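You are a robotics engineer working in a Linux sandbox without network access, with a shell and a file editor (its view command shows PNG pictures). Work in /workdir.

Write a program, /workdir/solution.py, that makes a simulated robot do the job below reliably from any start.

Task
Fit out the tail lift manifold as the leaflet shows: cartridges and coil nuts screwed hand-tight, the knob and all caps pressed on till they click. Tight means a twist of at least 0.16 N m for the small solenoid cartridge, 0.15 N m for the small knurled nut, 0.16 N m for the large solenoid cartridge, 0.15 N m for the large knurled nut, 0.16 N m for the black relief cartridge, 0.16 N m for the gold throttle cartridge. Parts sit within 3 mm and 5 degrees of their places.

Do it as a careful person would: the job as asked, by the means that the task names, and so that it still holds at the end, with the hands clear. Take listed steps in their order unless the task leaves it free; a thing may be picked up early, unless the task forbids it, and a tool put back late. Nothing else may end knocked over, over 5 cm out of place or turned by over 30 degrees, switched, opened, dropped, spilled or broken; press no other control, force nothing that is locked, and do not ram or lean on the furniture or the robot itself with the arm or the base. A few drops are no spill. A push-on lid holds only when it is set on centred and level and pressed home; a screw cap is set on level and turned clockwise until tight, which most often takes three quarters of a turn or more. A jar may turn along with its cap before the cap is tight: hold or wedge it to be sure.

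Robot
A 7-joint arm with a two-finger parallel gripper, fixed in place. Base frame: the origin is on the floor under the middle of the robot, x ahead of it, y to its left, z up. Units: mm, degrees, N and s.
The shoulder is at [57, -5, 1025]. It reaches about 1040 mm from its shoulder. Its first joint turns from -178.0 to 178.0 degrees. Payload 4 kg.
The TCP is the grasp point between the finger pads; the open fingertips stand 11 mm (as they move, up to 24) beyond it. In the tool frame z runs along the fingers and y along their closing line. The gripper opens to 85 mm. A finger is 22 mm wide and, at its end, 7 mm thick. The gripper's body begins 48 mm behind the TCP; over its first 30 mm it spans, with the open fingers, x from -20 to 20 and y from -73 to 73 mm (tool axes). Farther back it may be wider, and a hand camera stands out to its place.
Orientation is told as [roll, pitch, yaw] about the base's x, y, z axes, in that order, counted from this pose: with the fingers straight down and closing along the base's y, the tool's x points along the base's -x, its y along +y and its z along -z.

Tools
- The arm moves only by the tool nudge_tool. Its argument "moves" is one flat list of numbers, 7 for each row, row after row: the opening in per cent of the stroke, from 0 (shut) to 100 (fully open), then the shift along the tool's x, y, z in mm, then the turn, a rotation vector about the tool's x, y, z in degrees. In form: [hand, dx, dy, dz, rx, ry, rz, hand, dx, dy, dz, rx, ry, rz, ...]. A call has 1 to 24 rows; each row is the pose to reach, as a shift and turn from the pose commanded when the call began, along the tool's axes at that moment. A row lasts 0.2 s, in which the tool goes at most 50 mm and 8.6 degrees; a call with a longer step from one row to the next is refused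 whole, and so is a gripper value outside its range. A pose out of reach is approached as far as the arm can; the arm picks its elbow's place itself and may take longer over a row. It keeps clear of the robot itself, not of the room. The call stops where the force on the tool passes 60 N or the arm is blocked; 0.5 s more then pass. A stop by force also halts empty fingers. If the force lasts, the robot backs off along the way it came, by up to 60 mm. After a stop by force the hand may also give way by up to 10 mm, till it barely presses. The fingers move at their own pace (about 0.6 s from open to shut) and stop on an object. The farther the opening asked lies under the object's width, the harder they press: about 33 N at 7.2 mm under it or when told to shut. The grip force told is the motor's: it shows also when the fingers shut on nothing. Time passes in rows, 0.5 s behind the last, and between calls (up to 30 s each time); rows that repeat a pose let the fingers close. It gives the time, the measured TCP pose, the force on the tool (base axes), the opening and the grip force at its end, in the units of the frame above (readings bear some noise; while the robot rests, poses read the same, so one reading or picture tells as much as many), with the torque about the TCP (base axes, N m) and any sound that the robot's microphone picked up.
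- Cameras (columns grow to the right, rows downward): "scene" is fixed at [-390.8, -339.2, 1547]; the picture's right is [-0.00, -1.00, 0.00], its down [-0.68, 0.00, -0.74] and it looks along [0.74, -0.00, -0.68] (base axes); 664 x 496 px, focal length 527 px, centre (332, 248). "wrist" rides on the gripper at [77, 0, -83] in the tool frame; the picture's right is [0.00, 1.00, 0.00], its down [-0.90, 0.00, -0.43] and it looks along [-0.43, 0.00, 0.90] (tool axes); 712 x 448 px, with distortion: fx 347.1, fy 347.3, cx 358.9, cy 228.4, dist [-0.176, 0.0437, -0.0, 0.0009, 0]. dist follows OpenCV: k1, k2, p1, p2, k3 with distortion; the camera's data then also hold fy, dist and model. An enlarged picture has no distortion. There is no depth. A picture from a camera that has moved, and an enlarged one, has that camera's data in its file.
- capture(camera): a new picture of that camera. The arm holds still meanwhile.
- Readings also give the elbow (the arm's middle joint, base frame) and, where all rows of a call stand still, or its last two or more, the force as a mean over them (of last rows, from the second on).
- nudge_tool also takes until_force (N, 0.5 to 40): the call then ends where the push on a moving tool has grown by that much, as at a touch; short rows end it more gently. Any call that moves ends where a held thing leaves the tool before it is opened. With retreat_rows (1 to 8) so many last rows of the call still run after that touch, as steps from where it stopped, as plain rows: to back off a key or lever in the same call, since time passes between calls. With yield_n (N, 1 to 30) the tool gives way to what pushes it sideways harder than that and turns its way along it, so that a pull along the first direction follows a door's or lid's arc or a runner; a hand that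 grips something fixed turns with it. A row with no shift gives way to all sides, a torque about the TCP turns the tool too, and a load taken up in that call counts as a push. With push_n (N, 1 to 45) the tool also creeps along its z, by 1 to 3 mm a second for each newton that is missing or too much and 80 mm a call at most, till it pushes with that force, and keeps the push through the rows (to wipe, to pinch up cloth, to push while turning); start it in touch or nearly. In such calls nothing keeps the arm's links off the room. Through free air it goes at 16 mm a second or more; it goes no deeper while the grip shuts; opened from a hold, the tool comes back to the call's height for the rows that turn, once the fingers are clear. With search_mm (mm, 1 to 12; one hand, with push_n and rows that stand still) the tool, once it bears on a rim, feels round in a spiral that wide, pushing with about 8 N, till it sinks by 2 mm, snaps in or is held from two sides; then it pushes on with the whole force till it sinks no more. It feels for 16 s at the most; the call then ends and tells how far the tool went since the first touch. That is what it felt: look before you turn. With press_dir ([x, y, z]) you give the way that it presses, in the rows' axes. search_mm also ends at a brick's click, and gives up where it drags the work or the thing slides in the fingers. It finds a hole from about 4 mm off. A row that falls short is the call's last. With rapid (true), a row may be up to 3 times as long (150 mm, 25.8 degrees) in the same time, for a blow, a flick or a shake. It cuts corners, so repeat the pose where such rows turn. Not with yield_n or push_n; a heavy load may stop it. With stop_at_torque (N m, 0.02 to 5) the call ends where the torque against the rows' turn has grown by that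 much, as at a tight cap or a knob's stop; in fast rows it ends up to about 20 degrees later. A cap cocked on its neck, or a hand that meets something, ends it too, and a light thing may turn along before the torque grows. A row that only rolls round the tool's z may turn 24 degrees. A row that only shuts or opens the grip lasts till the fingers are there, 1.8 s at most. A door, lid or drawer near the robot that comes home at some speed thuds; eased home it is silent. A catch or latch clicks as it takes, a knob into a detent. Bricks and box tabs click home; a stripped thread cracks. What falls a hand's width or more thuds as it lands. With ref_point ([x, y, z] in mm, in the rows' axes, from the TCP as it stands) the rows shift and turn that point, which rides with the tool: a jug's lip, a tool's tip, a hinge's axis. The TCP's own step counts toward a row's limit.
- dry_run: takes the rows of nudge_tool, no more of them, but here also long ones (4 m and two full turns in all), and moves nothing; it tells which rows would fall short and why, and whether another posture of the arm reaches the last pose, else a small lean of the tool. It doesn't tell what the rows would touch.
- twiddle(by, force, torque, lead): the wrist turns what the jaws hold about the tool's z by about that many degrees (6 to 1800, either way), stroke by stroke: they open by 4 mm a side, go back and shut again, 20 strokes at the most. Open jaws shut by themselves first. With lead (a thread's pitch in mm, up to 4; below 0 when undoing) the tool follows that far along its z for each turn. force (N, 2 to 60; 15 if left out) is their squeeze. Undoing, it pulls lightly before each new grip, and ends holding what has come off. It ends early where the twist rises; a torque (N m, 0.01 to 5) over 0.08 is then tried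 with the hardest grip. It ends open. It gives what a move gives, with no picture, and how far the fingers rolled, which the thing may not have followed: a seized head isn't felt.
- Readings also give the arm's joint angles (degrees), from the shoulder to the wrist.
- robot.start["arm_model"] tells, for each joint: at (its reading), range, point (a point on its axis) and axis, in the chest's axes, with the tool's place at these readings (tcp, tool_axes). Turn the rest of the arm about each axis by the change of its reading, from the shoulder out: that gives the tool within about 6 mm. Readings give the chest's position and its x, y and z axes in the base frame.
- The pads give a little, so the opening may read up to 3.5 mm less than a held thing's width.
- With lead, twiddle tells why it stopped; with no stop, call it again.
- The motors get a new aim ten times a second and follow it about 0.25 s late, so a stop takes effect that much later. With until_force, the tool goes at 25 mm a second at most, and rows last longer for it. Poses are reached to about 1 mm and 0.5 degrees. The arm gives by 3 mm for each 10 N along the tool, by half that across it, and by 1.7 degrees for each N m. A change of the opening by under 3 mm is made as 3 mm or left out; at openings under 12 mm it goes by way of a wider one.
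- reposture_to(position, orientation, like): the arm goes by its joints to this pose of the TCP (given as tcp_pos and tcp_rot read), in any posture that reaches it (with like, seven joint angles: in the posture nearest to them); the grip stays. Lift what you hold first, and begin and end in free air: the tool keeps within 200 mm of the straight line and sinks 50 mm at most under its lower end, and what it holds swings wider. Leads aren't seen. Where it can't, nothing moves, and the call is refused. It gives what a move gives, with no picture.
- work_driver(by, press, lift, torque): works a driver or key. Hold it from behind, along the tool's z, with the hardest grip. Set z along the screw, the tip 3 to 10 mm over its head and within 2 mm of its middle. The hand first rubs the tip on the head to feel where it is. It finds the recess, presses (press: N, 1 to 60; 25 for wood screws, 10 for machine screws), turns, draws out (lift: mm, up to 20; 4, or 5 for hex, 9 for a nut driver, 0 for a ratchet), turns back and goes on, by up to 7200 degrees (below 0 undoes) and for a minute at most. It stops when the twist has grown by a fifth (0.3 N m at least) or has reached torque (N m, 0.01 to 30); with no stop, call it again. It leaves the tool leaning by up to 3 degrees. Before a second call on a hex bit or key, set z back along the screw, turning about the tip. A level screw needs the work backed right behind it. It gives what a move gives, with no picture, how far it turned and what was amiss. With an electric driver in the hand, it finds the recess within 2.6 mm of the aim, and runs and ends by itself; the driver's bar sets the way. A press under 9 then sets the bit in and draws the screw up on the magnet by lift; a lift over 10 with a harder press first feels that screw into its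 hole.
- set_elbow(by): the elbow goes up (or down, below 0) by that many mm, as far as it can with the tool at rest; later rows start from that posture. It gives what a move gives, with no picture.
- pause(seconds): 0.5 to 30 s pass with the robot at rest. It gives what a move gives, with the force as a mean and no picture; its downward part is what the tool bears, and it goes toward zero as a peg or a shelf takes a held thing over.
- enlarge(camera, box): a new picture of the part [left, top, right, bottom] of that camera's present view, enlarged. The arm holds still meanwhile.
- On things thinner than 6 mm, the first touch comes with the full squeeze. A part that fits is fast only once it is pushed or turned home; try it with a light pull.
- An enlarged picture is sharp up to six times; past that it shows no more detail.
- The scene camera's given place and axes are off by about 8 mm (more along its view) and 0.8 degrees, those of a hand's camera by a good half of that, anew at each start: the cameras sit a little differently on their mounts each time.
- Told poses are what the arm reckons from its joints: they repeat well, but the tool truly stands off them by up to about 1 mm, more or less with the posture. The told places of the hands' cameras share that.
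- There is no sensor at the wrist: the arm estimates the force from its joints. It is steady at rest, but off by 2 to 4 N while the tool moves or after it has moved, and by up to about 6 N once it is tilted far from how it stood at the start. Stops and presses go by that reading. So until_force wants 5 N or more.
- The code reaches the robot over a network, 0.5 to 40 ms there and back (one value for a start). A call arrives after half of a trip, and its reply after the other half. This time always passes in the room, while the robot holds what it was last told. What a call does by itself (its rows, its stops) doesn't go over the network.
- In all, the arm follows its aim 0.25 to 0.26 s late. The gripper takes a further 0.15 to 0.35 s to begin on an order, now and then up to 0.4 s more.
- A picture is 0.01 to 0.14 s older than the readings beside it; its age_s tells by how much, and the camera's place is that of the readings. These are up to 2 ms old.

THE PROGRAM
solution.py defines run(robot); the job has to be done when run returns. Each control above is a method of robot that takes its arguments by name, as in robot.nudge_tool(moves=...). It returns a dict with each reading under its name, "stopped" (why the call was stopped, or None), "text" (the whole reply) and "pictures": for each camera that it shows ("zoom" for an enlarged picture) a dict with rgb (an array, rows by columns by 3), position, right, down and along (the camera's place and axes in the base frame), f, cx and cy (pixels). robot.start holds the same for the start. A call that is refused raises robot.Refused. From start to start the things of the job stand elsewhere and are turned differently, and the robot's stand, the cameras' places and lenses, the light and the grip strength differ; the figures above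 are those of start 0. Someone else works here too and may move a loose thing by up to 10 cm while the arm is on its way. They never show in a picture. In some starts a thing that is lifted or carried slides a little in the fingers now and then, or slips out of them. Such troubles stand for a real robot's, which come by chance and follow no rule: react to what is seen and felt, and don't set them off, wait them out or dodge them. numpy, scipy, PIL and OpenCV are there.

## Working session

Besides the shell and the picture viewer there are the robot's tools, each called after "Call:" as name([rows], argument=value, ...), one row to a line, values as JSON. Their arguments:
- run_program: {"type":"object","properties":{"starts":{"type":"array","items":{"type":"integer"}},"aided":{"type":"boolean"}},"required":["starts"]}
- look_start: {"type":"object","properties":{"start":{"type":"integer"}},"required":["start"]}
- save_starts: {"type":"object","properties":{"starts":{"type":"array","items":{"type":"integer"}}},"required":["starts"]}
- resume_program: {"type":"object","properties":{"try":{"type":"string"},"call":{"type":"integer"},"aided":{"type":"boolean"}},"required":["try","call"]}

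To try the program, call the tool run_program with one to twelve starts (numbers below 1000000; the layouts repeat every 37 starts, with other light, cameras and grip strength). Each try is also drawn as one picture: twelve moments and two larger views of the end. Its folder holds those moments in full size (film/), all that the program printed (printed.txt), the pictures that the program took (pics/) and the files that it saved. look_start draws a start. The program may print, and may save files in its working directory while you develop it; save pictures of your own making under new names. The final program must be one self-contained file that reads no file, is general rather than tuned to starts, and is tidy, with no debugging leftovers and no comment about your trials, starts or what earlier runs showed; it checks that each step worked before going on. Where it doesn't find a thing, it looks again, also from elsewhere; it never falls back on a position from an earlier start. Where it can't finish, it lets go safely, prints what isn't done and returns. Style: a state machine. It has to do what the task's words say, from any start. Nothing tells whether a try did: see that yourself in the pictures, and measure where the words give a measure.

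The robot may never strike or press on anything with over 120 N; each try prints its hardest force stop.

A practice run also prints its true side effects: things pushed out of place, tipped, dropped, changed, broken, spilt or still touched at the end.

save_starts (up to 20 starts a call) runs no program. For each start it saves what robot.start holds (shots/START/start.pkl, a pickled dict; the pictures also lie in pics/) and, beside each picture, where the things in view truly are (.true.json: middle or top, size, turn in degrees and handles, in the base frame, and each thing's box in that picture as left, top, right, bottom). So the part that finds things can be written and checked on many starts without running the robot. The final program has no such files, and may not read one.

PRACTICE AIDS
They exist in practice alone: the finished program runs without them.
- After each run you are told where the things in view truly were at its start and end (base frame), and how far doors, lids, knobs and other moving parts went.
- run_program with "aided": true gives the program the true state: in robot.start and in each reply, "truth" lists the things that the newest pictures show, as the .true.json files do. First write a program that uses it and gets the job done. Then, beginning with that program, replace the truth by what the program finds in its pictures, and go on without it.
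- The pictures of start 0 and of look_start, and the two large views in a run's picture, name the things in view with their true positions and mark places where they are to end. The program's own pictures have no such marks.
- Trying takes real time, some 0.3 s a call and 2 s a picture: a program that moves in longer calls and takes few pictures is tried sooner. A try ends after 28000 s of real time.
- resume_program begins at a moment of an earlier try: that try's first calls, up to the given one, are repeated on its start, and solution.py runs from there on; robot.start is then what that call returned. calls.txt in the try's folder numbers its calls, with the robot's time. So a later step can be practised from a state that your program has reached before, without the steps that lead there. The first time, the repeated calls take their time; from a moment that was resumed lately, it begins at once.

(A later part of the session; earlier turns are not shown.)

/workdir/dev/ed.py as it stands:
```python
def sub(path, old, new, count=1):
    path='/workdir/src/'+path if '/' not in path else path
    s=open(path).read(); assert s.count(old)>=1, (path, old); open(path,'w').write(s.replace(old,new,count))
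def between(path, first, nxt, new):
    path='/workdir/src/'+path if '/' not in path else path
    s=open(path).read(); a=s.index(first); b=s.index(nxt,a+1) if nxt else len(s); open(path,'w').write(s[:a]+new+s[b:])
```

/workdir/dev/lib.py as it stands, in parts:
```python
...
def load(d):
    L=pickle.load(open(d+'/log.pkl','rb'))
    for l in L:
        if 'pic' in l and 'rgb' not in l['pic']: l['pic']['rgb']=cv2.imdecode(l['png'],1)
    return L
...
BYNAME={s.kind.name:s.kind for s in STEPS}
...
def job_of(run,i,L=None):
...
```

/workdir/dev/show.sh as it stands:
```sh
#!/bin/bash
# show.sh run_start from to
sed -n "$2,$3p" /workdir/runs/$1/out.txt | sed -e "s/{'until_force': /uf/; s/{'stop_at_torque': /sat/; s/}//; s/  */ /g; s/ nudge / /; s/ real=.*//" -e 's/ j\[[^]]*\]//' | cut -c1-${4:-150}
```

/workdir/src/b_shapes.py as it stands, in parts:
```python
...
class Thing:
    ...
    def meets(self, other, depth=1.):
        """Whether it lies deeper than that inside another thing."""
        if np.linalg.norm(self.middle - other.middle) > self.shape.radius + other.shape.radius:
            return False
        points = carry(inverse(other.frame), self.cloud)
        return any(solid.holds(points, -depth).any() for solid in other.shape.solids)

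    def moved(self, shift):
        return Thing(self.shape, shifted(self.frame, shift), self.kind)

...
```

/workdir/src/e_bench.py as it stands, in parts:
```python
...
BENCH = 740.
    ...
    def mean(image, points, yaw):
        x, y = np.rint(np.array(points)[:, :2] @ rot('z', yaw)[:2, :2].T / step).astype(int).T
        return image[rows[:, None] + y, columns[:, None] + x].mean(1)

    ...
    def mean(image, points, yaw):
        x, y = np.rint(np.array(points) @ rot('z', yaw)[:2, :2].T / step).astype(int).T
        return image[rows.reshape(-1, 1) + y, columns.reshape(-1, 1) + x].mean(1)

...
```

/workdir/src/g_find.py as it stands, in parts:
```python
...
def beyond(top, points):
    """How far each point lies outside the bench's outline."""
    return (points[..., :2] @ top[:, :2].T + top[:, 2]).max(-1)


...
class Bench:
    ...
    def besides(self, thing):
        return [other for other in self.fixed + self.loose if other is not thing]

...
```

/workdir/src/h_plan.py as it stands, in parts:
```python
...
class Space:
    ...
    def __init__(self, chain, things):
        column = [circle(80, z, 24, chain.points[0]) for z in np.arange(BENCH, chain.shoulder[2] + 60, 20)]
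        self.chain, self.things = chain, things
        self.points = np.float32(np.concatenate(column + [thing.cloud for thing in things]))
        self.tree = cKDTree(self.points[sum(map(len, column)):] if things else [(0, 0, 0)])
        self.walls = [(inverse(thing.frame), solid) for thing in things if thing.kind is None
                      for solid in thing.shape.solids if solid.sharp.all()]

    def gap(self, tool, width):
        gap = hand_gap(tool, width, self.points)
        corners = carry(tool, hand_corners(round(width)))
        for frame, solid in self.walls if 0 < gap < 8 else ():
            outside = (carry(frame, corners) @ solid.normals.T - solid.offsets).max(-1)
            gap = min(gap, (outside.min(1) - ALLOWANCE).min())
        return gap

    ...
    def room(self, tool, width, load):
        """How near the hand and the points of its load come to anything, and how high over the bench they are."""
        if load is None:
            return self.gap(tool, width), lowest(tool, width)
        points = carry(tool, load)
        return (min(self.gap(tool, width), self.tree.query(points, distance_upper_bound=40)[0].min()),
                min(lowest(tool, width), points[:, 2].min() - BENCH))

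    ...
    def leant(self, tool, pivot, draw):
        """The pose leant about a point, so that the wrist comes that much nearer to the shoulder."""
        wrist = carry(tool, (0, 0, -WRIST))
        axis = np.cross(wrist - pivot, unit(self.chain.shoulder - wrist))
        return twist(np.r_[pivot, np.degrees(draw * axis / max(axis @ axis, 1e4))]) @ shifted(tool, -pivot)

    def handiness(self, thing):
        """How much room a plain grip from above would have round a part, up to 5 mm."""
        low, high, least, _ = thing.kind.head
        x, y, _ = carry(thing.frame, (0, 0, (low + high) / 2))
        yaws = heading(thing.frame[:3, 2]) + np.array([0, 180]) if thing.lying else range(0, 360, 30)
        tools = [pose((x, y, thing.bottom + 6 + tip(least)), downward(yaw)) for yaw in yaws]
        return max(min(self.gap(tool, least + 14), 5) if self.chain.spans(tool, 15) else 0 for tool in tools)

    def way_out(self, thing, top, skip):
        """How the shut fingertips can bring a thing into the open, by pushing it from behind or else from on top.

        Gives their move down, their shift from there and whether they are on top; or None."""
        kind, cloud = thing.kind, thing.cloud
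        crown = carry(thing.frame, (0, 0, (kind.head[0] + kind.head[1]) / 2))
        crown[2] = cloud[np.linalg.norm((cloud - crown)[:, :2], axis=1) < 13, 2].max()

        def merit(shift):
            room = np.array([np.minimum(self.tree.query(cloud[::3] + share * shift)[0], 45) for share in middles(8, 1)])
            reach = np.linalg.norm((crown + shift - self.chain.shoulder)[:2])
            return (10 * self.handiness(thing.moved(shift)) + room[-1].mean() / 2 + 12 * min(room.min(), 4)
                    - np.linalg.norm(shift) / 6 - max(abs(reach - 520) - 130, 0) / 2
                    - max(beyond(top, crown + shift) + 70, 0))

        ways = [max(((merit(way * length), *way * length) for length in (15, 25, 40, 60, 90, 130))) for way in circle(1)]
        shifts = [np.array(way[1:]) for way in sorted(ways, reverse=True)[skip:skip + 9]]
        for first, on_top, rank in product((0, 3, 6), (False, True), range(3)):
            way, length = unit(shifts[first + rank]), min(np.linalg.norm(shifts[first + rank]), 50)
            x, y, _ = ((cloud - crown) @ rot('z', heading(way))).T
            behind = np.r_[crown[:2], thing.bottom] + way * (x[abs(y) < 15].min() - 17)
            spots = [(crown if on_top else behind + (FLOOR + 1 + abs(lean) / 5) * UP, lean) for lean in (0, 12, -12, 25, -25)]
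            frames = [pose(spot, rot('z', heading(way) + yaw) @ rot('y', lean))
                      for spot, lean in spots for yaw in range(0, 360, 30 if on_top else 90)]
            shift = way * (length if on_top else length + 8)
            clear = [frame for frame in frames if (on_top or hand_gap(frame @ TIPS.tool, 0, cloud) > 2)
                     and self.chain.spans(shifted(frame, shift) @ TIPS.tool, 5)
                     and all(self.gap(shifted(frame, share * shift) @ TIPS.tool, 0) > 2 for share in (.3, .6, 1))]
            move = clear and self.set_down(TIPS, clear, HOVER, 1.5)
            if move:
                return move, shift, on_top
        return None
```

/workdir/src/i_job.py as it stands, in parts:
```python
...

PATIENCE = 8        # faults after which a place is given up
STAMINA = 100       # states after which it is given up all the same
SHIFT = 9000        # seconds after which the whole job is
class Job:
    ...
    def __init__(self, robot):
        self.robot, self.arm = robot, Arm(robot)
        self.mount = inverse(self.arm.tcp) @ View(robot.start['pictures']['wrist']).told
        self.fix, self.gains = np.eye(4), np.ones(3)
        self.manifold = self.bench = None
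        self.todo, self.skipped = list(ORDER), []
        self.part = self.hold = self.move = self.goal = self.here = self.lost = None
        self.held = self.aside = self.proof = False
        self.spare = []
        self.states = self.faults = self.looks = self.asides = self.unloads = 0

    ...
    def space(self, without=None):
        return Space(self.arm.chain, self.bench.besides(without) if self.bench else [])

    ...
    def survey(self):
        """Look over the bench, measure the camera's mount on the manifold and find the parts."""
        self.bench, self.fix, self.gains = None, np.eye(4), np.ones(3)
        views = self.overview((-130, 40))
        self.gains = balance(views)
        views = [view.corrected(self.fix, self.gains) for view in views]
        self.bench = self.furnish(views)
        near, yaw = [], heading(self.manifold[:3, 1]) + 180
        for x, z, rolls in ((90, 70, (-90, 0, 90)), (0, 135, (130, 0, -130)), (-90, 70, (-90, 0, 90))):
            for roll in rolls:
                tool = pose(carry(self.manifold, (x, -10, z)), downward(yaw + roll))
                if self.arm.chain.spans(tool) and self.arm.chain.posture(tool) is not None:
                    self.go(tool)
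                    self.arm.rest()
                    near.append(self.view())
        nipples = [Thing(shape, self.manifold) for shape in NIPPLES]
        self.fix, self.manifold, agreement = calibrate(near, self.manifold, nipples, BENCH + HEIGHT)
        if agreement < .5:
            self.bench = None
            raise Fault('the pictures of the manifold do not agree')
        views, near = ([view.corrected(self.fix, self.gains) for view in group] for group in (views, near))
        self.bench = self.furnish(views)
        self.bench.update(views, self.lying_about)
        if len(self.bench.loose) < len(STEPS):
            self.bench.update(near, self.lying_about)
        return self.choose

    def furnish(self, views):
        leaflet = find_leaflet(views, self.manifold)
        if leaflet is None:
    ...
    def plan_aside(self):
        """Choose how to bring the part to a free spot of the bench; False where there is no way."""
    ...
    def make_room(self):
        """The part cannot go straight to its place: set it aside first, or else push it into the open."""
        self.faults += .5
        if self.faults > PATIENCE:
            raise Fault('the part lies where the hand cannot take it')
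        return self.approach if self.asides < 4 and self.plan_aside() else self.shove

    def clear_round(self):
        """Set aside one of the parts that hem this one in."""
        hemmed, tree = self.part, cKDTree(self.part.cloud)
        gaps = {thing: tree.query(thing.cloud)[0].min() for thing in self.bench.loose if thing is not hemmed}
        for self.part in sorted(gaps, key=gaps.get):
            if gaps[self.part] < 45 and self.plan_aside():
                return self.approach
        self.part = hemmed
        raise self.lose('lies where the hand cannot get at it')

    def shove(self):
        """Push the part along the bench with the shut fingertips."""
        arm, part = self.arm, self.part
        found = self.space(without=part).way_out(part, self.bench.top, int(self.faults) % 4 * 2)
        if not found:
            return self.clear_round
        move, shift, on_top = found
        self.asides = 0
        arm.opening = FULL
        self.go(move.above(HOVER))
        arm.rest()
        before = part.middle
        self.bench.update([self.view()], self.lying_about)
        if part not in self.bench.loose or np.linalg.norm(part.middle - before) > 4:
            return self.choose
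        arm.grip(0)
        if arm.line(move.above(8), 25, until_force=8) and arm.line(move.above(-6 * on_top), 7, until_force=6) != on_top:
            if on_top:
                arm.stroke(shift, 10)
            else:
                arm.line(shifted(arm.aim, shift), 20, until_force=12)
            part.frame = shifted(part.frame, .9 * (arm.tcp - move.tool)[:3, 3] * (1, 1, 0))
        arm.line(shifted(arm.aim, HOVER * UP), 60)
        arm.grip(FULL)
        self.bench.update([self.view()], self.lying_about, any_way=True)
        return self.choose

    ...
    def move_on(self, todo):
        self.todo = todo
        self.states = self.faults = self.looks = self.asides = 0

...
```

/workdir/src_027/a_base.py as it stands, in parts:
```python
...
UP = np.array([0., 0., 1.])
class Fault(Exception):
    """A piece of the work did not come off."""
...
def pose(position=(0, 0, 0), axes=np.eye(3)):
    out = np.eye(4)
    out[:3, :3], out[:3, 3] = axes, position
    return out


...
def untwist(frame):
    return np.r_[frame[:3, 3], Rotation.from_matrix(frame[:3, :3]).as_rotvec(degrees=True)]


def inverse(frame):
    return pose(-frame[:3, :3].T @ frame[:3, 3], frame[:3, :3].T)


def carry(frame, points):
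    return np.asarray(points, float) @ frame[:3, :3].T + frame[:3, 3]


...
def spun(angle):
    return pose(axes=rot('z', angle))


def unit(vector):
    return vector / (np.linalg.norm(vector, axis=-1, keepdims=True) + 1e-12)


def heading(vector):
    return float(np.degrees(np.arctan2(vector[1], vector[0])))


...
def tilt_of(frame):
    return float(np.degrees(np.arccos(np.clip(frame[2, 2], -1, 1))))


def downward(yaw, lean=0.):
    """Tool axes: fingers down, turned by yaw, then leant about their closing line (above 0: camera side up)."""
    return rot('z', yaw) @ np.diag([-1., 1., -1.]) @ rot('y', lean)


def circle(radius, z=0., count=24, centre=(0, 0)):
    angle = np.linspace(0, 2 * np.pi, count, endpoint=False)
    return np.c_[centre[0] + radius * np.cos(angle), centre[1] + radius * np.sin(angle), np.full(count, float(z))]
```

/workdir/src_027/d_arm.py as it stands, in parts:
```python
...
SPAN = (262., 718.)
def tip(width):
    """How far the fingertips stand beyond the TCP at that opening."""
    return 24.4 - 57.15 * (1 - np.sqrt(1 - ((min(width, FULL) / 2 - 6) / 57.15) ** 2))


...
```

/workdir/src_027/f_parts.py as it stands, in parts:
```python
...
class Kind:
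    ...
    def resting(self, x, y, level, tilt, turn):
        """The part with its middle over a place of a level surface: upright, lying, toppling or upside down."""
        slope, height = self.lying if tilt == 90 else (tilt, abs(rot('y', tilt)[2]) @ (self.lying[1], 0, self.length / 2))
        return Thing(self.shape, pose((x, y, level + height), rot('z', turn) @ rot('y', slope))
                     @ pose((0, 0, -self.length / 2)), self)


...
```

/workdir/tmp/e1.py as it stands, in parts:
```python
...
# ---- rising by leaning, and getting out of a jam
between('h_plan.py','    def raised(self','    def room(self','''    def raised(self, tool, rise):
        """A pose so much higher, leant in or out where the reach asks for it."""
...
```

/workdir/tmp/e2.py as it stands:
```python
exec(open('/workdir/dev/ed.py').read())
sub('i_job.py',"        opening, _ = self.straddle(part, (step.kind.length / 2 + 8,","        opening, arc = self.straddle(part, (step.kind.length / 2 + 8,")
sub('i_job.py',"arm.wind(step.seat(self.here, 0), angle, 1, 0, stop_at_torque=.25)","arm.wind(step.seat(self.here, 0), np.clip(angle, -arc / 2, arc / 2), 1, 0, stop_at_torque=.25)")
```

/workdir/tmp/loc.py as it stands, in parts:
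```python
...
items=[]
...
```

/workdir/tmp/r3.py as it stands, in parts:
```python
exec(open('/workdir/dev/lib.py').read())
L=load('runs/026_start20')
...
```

```bash
cd /workdir; export OMP_NUM_THREADS=1 OPENBLAS_NUM_THREADS=1; cat > tmp/s5.py <<'E'
exec(open('/workdir/dev/lib.py').read())
L=load('runs/021_start5'); i=next(i for i,l in enumerate(L) if l['tag']=='shove')
J=job_of('021_start5',i,L); M=J.manifold; print('leaflet',untwist(inverse(M)@L[i]['leaflet']),'shoulder',carry(inverse(M),J.arm.chain.shoulder))
p=J.part; print(carry(inverse(M),p.middle),heading((inverse(M)@p.frame)[:3,2]),[(t.kind.name,carry(inverse(M),t.middle).round()) for t in J.bench.loose if np.linalg.norm(t.middle-p.middle)<200])
def put(x,y,h):
    w=carry(M,(x,y,0)); p.frame=p.kind.resting(w[0],w[1],BENCH,90,h+heading(M[:3,0])).frame
for h in map(int,sys.argv[1:]):
  for y in (80,95,110,125):
    row=''
    for x in (20,50,80,110,130,160,190,220):
        put(x,y,h)
        if any(p.meets(o) for o in J.bench.besides(p)): row+='   #    '; continue
        t=time.time(); ok=J.plan_aside(); row+=f' {J.move.cost if ok else -1:3.0f}/{J.space(without=p).handiness(p):3.0f}'
    print(h,y,row,flush=True)
E
(timeout 550 python tmp/s5.py 168 > tmp/o1.txt & timeout 550 python tmp/s5.py 123 > tmp/o2.txt; wait); cat tmp/o1.txt tmp/o2.txt
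```

```text
leaflet [ 11.8  162.65 -68.    -0.     0.     1.19] shoulder [-108.84 -563.56  216.9 ]
[ 53.22  79.15 -54.87] 168.68717774180195 [('large valve coil', array([-144.,   99.,  -43.])), ('gold throttle cartridge', array([ 53.,  79., -55.]))]
168 80   -1/ -2  -1/ -2  -1/ -2  -1/ -2  -1/ -2  34/ -2  21/  0  18/  0
168 95   -1/ -2  -1/ -2  -1/ -2  -1/ -2  -1/ -2  -1/  0  30/  0  24/  0
168 110   -1/ -2  -1/ -2  -1/ -2  -1/  0  -1/  0  -1/  0  24/  0  24/  0
168 125   23/  1  25/  0  -1/  0  -1/  0  -1/  0  -1/  0  24/  0  24/  0
leaflet [ 11.8  162.65 -68.    -0.     0.     1.19] shoulder [-108.84 -563.56  216.9 ]
[ 53.22  79.15 -54.87] 168.68717774180195 [('large valve coil', array([-144.,   99.,  -43.])), ('gold throttle cartridge', array([ 53.,  79., -55.]))]
123 80    #       #       #       #       #       #      30/  0  15/  0
123 95   37/ -2  39/ -2  -1/ -2  -1/ -2  -1/  0  -1/  0  30/  0  17/  0
123 110   17/  5  27/  5  26/  0  26/  0  27/  0  30/  0  28/  0  18/  0
123 125   13/  0  12/  0  12/  0  13/  0  15/  0  22/  0  21/  0  21/  0
```

```bash
cd /workdir; export OMP_NUM_THREADS=1 OPENBLAS_NUM_THREADS=1; cat > tmp/sh.py <<'E'
exec(open('/workdir/dev/lib.py').read())
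S=[]
for run in '021_start4 021_start5 021_start9 021_start11 021_start13 025_start19 025_start30 025_start31 026_start19 026_start30 020_start3'.split():
    L=load('runs/'+run); last=None
    for i,l in enumerate(L):
        if l['tag']=='shove' and L[i-1]['tag']!='shove':
            M=l['M']; k=BYNAME[l['part'][0]]; f=inverse(M)@l['part'][1]; j=next(j for j in range(i,len(L)) if L[j]['tag']!='shove'); g=inverse(M)@L[j]['part'][1]
            print(run,i,k.name,carry(f,k.shape.middle).round(),round(tilt_of(f)),round(heading(f[:3,2] if tilt_of(f)>45 else f[:3,1])),'->',j-i,carry(g,k.shape.middle).round(),'leaflet',untwist(inverse(M)@l['leaflet'])[[0,1,5]].round(),'sh',carry(inverse(M),(57,-5,0))[:2].round())
            S.append((run,{a:b for a,b in l.items() if a not in('png','pic')}))
pickle.dump(S,open('tmp/shoves.pkl','wb'))
E
python tmp/sh.py;  n=$(grep -n '^SHOVE' runs/026_start19/out.txt | head -1 | cut -d: -f1); dev/show.sh 026_start19 $((n-2)) $((n+56)) 130 | grep -v "pause\|lane\|pic\|n1 p\|n12 uf8\|n6 p"
```

```text
021_start4 71 gold throttle cartridge [-199.  -29.  -54.] 91 179 -> 2 [-233.  -64.  -55.] leaflet [ 40. 208.  13.] sh [ -57. -515.]
021_start4 123 large coil spacer [-321.  176.  -63.] 0 -135 -> 2 [-310.  124.  -64.] leaflet [ 40. 208.  13.] sh [ -57. -515.]
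021_start5 66 gold throttle cartridge [ 53.  79. -55.] 82 169 -> 11 [ 94. 117. -55.] leaflet [ 12. 163.   1.] sh [-107. -566.]
021_start9 109 large coil spacer [-113. -246.  -64.] 0 -135 -> 2 [-138. -199.  -64.] leaflet [-41. 188.   3.] sh [  -7. -468.]
021_start11 119 small coil spacer [-433.   72.  -63.] 0 -135 -> 2 [-392.   81.  -64.] leaflet [ -3. 210. -18.] sh [  43. -517.]
025_start19 131 large coil spacer [-362.  161.  -64.] 0 -180 -> 6 [-259.   51.  -64.] leaflet [ 50. 186.  17.] sh [  85. -554.]
025_start30 80 black relief cartridge [ 61.  98. -52.] 80 -8 -> 2 [113.  97. -51.] leaflet [-89. 163.  -6.] sh [  44. -517.]
025_start31 112 large coil spacer [-416.  -59.  -64.] 0 180 -> 4 [-344. -132.  -64.] leaflet [ 25. 108. -10.] sh [ 235. -503.]
026_start19 112 large coil spacer [-363.  160.  -64.] 0 -180 -> 8 [-262.   55.  -64.] leaflet [ 50. 186.  16.] sh [  85. -554.]
026_start30 78 black relief cartridge [ 62.  98. -51.] 79 -8 -> 2 [114.  98. -51.] leaflet [-89. 163.  -6.] sh [  43. -517.]
CHOOSE large coil spacer at SV2 t=1191
MAKE_ROOM large coil spacer at SV2 t=1191
SHOVE large coil spacer at SV2 t=1191
 c484 1196s n10 p[-355.76 152.92 27.4 ] w84.7 F[0.4 0.9 1.6] T-0.11 
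 c489 1206s n10 uf6 p[-355.67 153.92 -32.9 ] w0.0 F[ 1.6 -0.3 2.4] T0.23 STOP 9: touch 
 c490 1210s n16 {'push_n': 10 p[-320.23 118.46 -42. ] w0.0 F[ 1. -0.4 4.6] T0.09 
CHOOSE large coil spacer at SV2 t=1214
MAKE_ROOM large coil spacer at SV2 t=1214
SHOVE large coil spacer at SV2 t=1214
 c494 1218s n5 p[-351.77 160.02 28.6 ] w84.7 F[0.1 0.1 0.5] T-0.04 
 c499 1227s n6 uf6 p[-351.17 160.12 -37.3 ] w0.0 F[0.7 0.5 0.8] T-0.05 
 c500 1230s n15 uf12 p[-322.42 109.35 -38. ] w0.0 F[1.5 1.5 1.1] T-0.12 
CHOOSE large coil spacer at SV2 t=1234
MAKE_ROOM large coil spacer at SV2 t=1234
SHOVE large coil spacer at SV2 t=1234
 c504 1238s n7 p[-347.79 84.93 28.3 ] w85.1 F[2.8 1.9 0.1] T-0.28 
 c509 1247s n6 uf6 p[-346.89 84.73 -37.9 ] w0.0 F[ 1.9 -1.4 0.9] T0.12 
 c510 1251s n15 uf12 p[-289.29 84.89 -35.5 ] w0.0 F[2.4 1.8 4.6] T-0.13 
CHOOSE large coil spacer at SV2 t=1254
MAKE_ROOM large coil spacer at SV2 t=1254
SHOVE large coil spacer at SV2 t=1254
 c514 1259s n5 p[-276.83 116.1 28.9 ] w84.7 F[1.9 0.2 0.6] T-0.06 
 c519 1269s n6 uf6 p[-277.03 116.7 -37.1 ] w0.0 F[2.8 0.3 0.6] T0.0 
 c520 1272s n13 uf12 p[-264.18 69.91 -37.8 ] w0.0 F[2.1 0.6 1.1] T-0.1 
CHOOSE large coil spacer at SV2 t=1276
 plan large coil spacer at [-262.24 55.26 -63.72] tilt 0 tooltilt 0 phi 0 tip [0. 0. 4.] w 28 open 44 cost 27.8 aside False
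APPROACH large coil spacer at SV2 t=1276
 c524 1279s n7 p[-261.76 54.42 25. ] w74.1 F[ 2.6 -0.1 1.2] T-0.03 
```

```bash
cd /workdir; export OMP_NUM_THREADS=1 OPENBLAS_NUM_THREADS=1; python - <<'E'
exec(open('dev/ed.py').read())
between('h_plan.py','    def handiness(self','    def way_out','''    def handiness(self, thing):
        """How much room, up to 5 mm, a plain grip would have round a part, however a push may turn it."""
        low, high, least, _ = thing.kind.head
        grip = np.r_[carry(thing.frame, (0, 0, (low + high) / 2))[:2], thing.bottom + 6]
        tool = pose(grip + tip(least) * UP, downward(heading(thing.frame[:3, 2])))
        stretch = self.chain.stretch(tool)
        tool = self.leant(tool, grip, stretch - np.clip(stretch, SPAN[0] + 20, SPAN[1] - 20))
        gaps = np.array([min(self.gap(tool @ spun(turn), least + 14), 5) for turn in range(0, 360, 45)])
        gaps = gaps.reshape(2, 4).max(0)
        return gaps @ (.4, .2, .2, .2) if thing.lying else gaps.max()

''')
between('h_plan.py',"            return (10 * self.handiness","        shifts = [np.array","""            return (12 * self.handiness(thing.moved(shift)) + room[-1].mean() / 2 + 12 * min(room.min(), 4)
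                    - np.linalg.norm(shift) / 6 - max(abs(reach - 510) - 190, 0) / 2
                    - max(beyond(top, crown + shift) + 70, 0))

        ways = [max(((merit(way * length), *way * length) for length in (25, 45, 70, 100, 135, 175))) for way in circle(1)]
""")
sub('h_plan.py',"""        for first, on_top, rank in product((0, 3, 6), (False, True), range(3)):
            way, length = unit(shifts[first + rank]), min(np.linalg.norm(shifts[first + rank]), 50)""","""        for first, on_top, longest, rank in product((0, 3, 6), (False, True), (70, 35), range(3)):
            way, length = unit(shifts[first + rank]), min(np.linalg.norm(shifts[first + rank]), longest)""")
sub('h_plan.py',"for share in (.3, .6, 1))]","for share in (.25, .5, .75, 1))]")
between('i_job.py',"        self.faults += .5\n        if self.faults > PATIENCE:","    def clear_round","""        aside = self.asides < 4 and self.plan_aside()
        self.faults += .5 if aside else .2
        if self.faults > PATIENCE:
            raise Fault('the part lies where the hand cannot take it')
        return self.approach if aside else self.shove

""")
sub('i_job.py',"""        found = self.space(without=part).way_out(part, self.bench.top, int(self.faults) % 4 * 2)""",
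"""        repeats = sum(np.linalg.norm(part.middle - spot) < 12 for spot in self.trail)
        found = self.space(without=part).way_out(part, self.bench.top, repeats % 4 * 2)""")
sub('i_job.py',"""            return self.choose
        arm.grip(0)
""","""            return self.choose
        self.trail.append(before)
        arm.grip(0)
""")
sub('i_job.py',"        self.spare = []\n","        self.spare, self.trail = [], []\n")
sub('i_job.py',"        self.todo = todo\n","        self.todo, self.trail = todo, []\n")
sub('i_job.py',"PATIENCE = 8        #","PATIENCE = 12       #")
sub('i_job.py',"STAMINA = 100 ","STAMINA = 160 ")
E
cat > tmp/s6.py <<'E'
exec(open('/workdir/dev/lib.py').read())
S=pickle.load(open('tmp/shoves.pkl','rb'))
def go(run,l,over=None):
    J=job_of(run,0,[l]); M=J.manifold; p=J.part
    if over: w=carry(M,(*over[:2],0)); p.frame=p.kind.resting(w[0],w[1],BENCH,90,over[2]+heading(M[:3,0])).frame
    t=time.process_time(); f=J.space(without=p).way_out(p,J.bench.top,0)
    print(run,p.kind.name,carry(inverse(M),p.middle).round(),f and ((f[1]@M[:3,:3]).round(),f[2],round(180-tilt_of(f[0].tool))),f'{time.process_time()-t:.1f}s',flush=True)
for run,l in S:
    go(run,l)
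    if run=='021_start5':
        for o in ((80,100,168),(129,101,123),(129,101,168),(110,125,168),(160,100,168),(100,90,150)): go(run,l,o)
E
python tmp/s6.py
```

```text
021_start4 gold throttle cartridge [-199.  -29.  -54.] (array([-68., -18.,   0.]), True, 0) 2.5s
021_start4 large coil spacer [-321.  176.  -63.] (array([  0., -53.,   0.]), False, 25) 1.2s
021_start5 gold throttle cartridge [ 53.  79. -55.] (array([70.,  0.,  0.]), True, 0) 2.1s
021_start5 gold throttle cartridge [ 80. 100. -55.] (array([78.,  0.,  0.]), False, 0) 2.2s
021_start5 gold throttle cartridge [129. 101. -55.] (array([-46.,  26.,   0.]), False, 0) 1.6s
021_start5 gold throttle cartridge [129. 101. -55.] (array([78.,  0.,  0.]), False, 12) 1.7s
021_start5 gold throttle cartridge [110. 125. -55.] (array([-32.,   8.,   0.]), False, 12) 1.6s
021_start5 gold throttle cartridge [160. 100. -55.] (array([ 68., -39.,   0.]), False, 12) 1.5s
021_start5 gold throttle cartridge [100.  90. -55.] (array([78.,  0.,  0.]), False, 0) 1.9s
021_start9 large coil spacer [-113. -246.  -64.] (array([-20.,  75.,   0.]), False, 25) 1.2s
021_start11 small coil spacer [-433.   72.  -63.] (array([ 75., -20.,   0.]), False, 25) 0.6s
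025_start19 large coil spacer [-362.  161.  -64.] (array([ 50., -49.,   0.]), True, 25) 0.7s
025_start30 black relief cartridge [ 61.  98. -52.] (array([78.,  0.,  0.]), False, 12) 3.3s
025_start31 large coil spacer [-416.  -59.  -64.] (array([ 55., -55.,   0.]), False, 25) 1.3s
026_start19 large coil spacer [-363.  160.  -64.] (array([ 50., -49.,   0.]), True, 25) 1.2s
026_start30 black relief cartridge [ 62.  98. -51.] (array([78., -0.,  0.]), False, 12) 4.1s
```

```bash
cd /workdir && ls && ls src dev && cat dev/build.sh && cat dev/trace.py && wc -l src/*.py
```

```text
dev
pics
runs
shots
solution.py
src
src_017
src_020
src_023
src_024
src_026
src_027
start0
tmp
dev:
build.sh
drop.py
ed.py
faults.sh
flip.py
lib.py
lint.py
log.py
ml.py
mont.py
pics.py
r1.py
r2.py
show.sh
t_find.py
trace.py
x0.py
x1.py
x2.py
x3.py
x4.py
x5.py
x6.py

src:
a_base.py
b_shapes.py
c_view.py
d_arm.py
e_bench.py
f_parts.py
g_find.py
h_plan.py
i_job.py
#!/bin/bash
# usage: build.sh [dev files...]  -> solution.py from src/*.py plus dev extras
cd /workdir; python dev/lint.py; cat src/[a-z]_*.py "$@" > solution.py; python -c "import ast;ast.parse(open('solution.py').read())" && wc -l solution.py


import pickle, sys, time, traceback, os
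np.set_printoptions(precision=2, suppress=True, linewidth=220)
LOG, JOB, T0 = [], [], time.time()
def _pic(self, camera='wrist', frame=None):
    reply = self.robot.capture(camera=camera) if frame is None else self.robot.enlarge(camera=camera, box=frame)
    P = next(iter(reply['pictures'].values())); J = JOB[0]
    LOG.append(dict(tag=J.statename, step=STEPS.index(J.step) if J.todo else -1, pic={k: v for k, v in P.items() if k != 'rgb'}, png=cv2.imencode('.png', np.ascontiguousarray(P['rgb']))[1], zoom=frame,
                    tcp=self.tcp, width=self.width, joints=self.joints, truth=reply.get('truth'), t=self.reply['time_s'], fix=J.fix, gains=J.gains, M=J.manifold,
                    part=J.part and (J.part.kind.name, J.part.frame), hold=J.hold and J.hold.tool, held=J.held,
                    loose=J.bench and [(t.kind.name, t.frame) for t in J.bench.loose], fitted=J.bench and [(STEPS.index(s), t.frame) for s, t in J.bench.fitted.items()], leaflet=J.bench and J.bench.furniture[-1].frame, top=J.bench and J.bench.top))
    print(f'    pic {len(LOG) - 1}')
    return P
Arm.picture = _pic
_call = Arm.call; NC = [0]
def _c(self, control, aim, **a):
    _call(self, control, aim, **a); r = self.reply; J = JOB[0]; NC[0] += 1
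    p = untwist(inverse(J.manifold) @ self.tcp)[:3] if J.manifold is not None else self.tcp[:3, 3]
    ex = {k: v for k, v in a.items() if k not in ('moves', 'position', 'orientation', 'like', 'seconds', 'press_dir')}
    heard = [l for l in r['text'].split('\n') if l.startswith('heard')]
    print(f"    c{NC[0] + len(LOG)} {r['time_s']:.0f}s {control[:5]} n{len(a.get('moves', [])) // 7} {ex or ''} p{p} w{r['width']} F{np.array(r['contact_force'])} T{r['wrist_torque'][2]} j{self.joints.round().astype(int)} {(r['stopped'] or '').replace('stopped in row', 'STOP').replace('the force on the tool changed by as much as was asked', 'touch').split('; the comm')[0][:90]} {heard or ''}" + (' ' + ' | '.join(l for l in r['text'].split('\n') if l.startswith(('fingers rolled', 'stopped:', 'went', 'since'))) if 'search_mm' in a or control == 'twiddle' else ''))
Arm.call = _c
_fit = fit
def fit(thing, views, spreads, reaches, others=(), pivot=None):
    out = _fit(thing, views, spreads, reaches, others, pivot); name = sys._getframe(1).f_code.co_name; up = sys._getframe(2).f_code.co_name
    if name in ('measure_hold', 'sighted') or name == 'settle' and up in ('approach', 'take', 'examine'):
        pv = pose(thing.middle) if pivot is None else pivot
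        print(f'    fit {name}/{up} {untwist(inverse(pv) @ out[0].frame @ inverse(thing.frame) @ pv)} share {out[1]:.2f}')
    return out
_low = Space.low_route
def _l(self, *a):
    t = time.process_time(); p = _low(self, *a); print('    lane', p and (len(p), round(max(f[2, 3] for f in p) - BENCH)), f'{time.process_time() - t:.1f}s'); return p
Space.low_route = _l
_hollow = hollow
def hollow(*a):
    h = _hollow(*a); print('    hollow', h); return h
def _wrap(name):
    f = getattr(Job, name)
    def g(self):
        if time.time() - T0 > 3300: raise KeyboardInterrupt('watchdog')
        self.statename = name; print(f"{name.upper()} {self.step if self.todo else ''} t={self.arm.reply['time_s']:.0f} real={time.time() - T0:.0f} cpu={time.process_time():.0f}")
        try: r = f(self)
        except (ValueError, IndexError, cv2.error): traceback.print_exc(file=sys.stdout); raise
        if name in ('choose', 'make_room', 'clear_round') and r == self.approach:
            m = self.move; h = m.hold.tool; print(f'  plan {self.part.kind.name} at {untwist(inverse(self.manifold) @ pose(self.part.middle))[:3]} tilt {tilt_of(self.part.frame):.0f} tooltilt {180 - tilt_of(m.tool):.0f} phi {180 - tilt_of(h):.0f} tip {carry(h, (0, 0, tip(m.hold.width)))} w {m.hold.width:.0f} open {m.opening:.0f} cost {m.cost:.1f} aside {self.aside}')
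        if name == 'survey': print('  fix', untwist(self.fix), 'M', untwist(self.manifold), 'found', len(self.bench.loose), [(t.kind.name, round(float(t.share), 2)) for t in self.bench.loose if t.share < .6])
        return r
    g.__name__ = name; setattr(Job, name, g)
for _n in 'locate survey choose seek make_room approach examine take carry_over put_aside set_on press screw tighten inspect recover unload finish shove clear_round try_thread take_off align'.split():
    if hasattr(Job, _n): _wrap(_n)
_gauge = Job.gauge
def _g(self, part, view):
    o = _gauge(self, part, view); print('  gauge', o, 'proof', self.proof, [(round(wrap(t['yaw'] - heading(self.manifold[:3, 0]))), t['tilt']) for t in LOG[-1]['truth'] or [] if t['name'] == part.kind.name and part.kind.family == 'coil'] or ''); return o
Job.gauge = _g
_finish = Job.finish
def _f(self):
    _finish(self)
    if self.bench is None: return
    self.statename = 'verdict'; self.arm.grip(FULL); seen = {}
    for x, d in ((-100, 190), (0, 190), (150, 170)):
        self.look_at(carry(self.manifold, (x, 0, 40)), [self.manifold[:3, :3] @ unit(np.array((u, y, 1))) for y in (-.3, -.6, 0) for u in (0, -.3, .3)], d)
        for t in LOG[-1]['truth'] or []: seen[t['name'], tuple(t.get('centre', t.get('top', ())))] = t
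    bad = []
    for step in STEPS:
        want = carry(step.seat(self.manifold, step.home), step.kind.shape.middle)
        c = [(np.array(t['centre']) - want, t) for (n, _), t in seen.items() if n == step.kind.name and 'centre' in t]
        if not c: continue
        d, t = min(c, key=lambda e: np.linalg.norm(e[0])); yaw = wrap(t['yaw'] - heading(self.manifold[:3, 0])) * (step.kind.family == 'coil')
        print('  verdict', step, d @ self.manifold[:3, :3], t['tilt'], round(yaw, 1), t['yaw'])
        if (np.linalg.norm(d) > 4 or t['tilt'] > 3 or abs(yaw) > 3) and not (step.kind is YELLOW and abs(d[2]) < 1.5 and t['tilt'] < 3): bad.append(f'{step.place}:{step.kind.name}:{d.round(1)} {t["tilt"]} {yaw:.0f}')
    VERDICT.extend(bad)
VERDICT = []
_f.__name__ = 'finish'; Job.finish = _f
ONLY = None
def run(robot):
    out = sys.stdout; sys.stdout = open('out.txt', 'w', buffering=1)
    J = Job(robot); JOB.append(J); J.statename = ''
    if ONLY is not None: J.todo = [STEPS[i] for i in ONLY]
    try: J.run()
    except (Exception, KeyboardInterrupt): traceback.print_exc(file=sys.stdout); print('CRASH', file=out)
    finally: pickle.dump(LOG, open('log.pkl', 'wb')); print('left', len(J.skipped + J.todo), [str(s) for s in J.skipped + J.todo][:1], 'bad', len(VERDICT), VERDICT[:3], 'faults', sum(l.startswith('RECOVER') for l in open('out.txt')), f"t={J.arm.reply['time_s']:.0f} real={time.time() - T0:.0f}", file=out)
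    87 src/a_base.py
   186 src/b_shapes.py
   154 src/c_view.py
   239 src/d_arm.py
   107 src/e_bench.py
   138 src/f_parts.py
   412 src/g_find.py
   343 src/h_plan.py
   797 src/i_job.py
  2463 total
```

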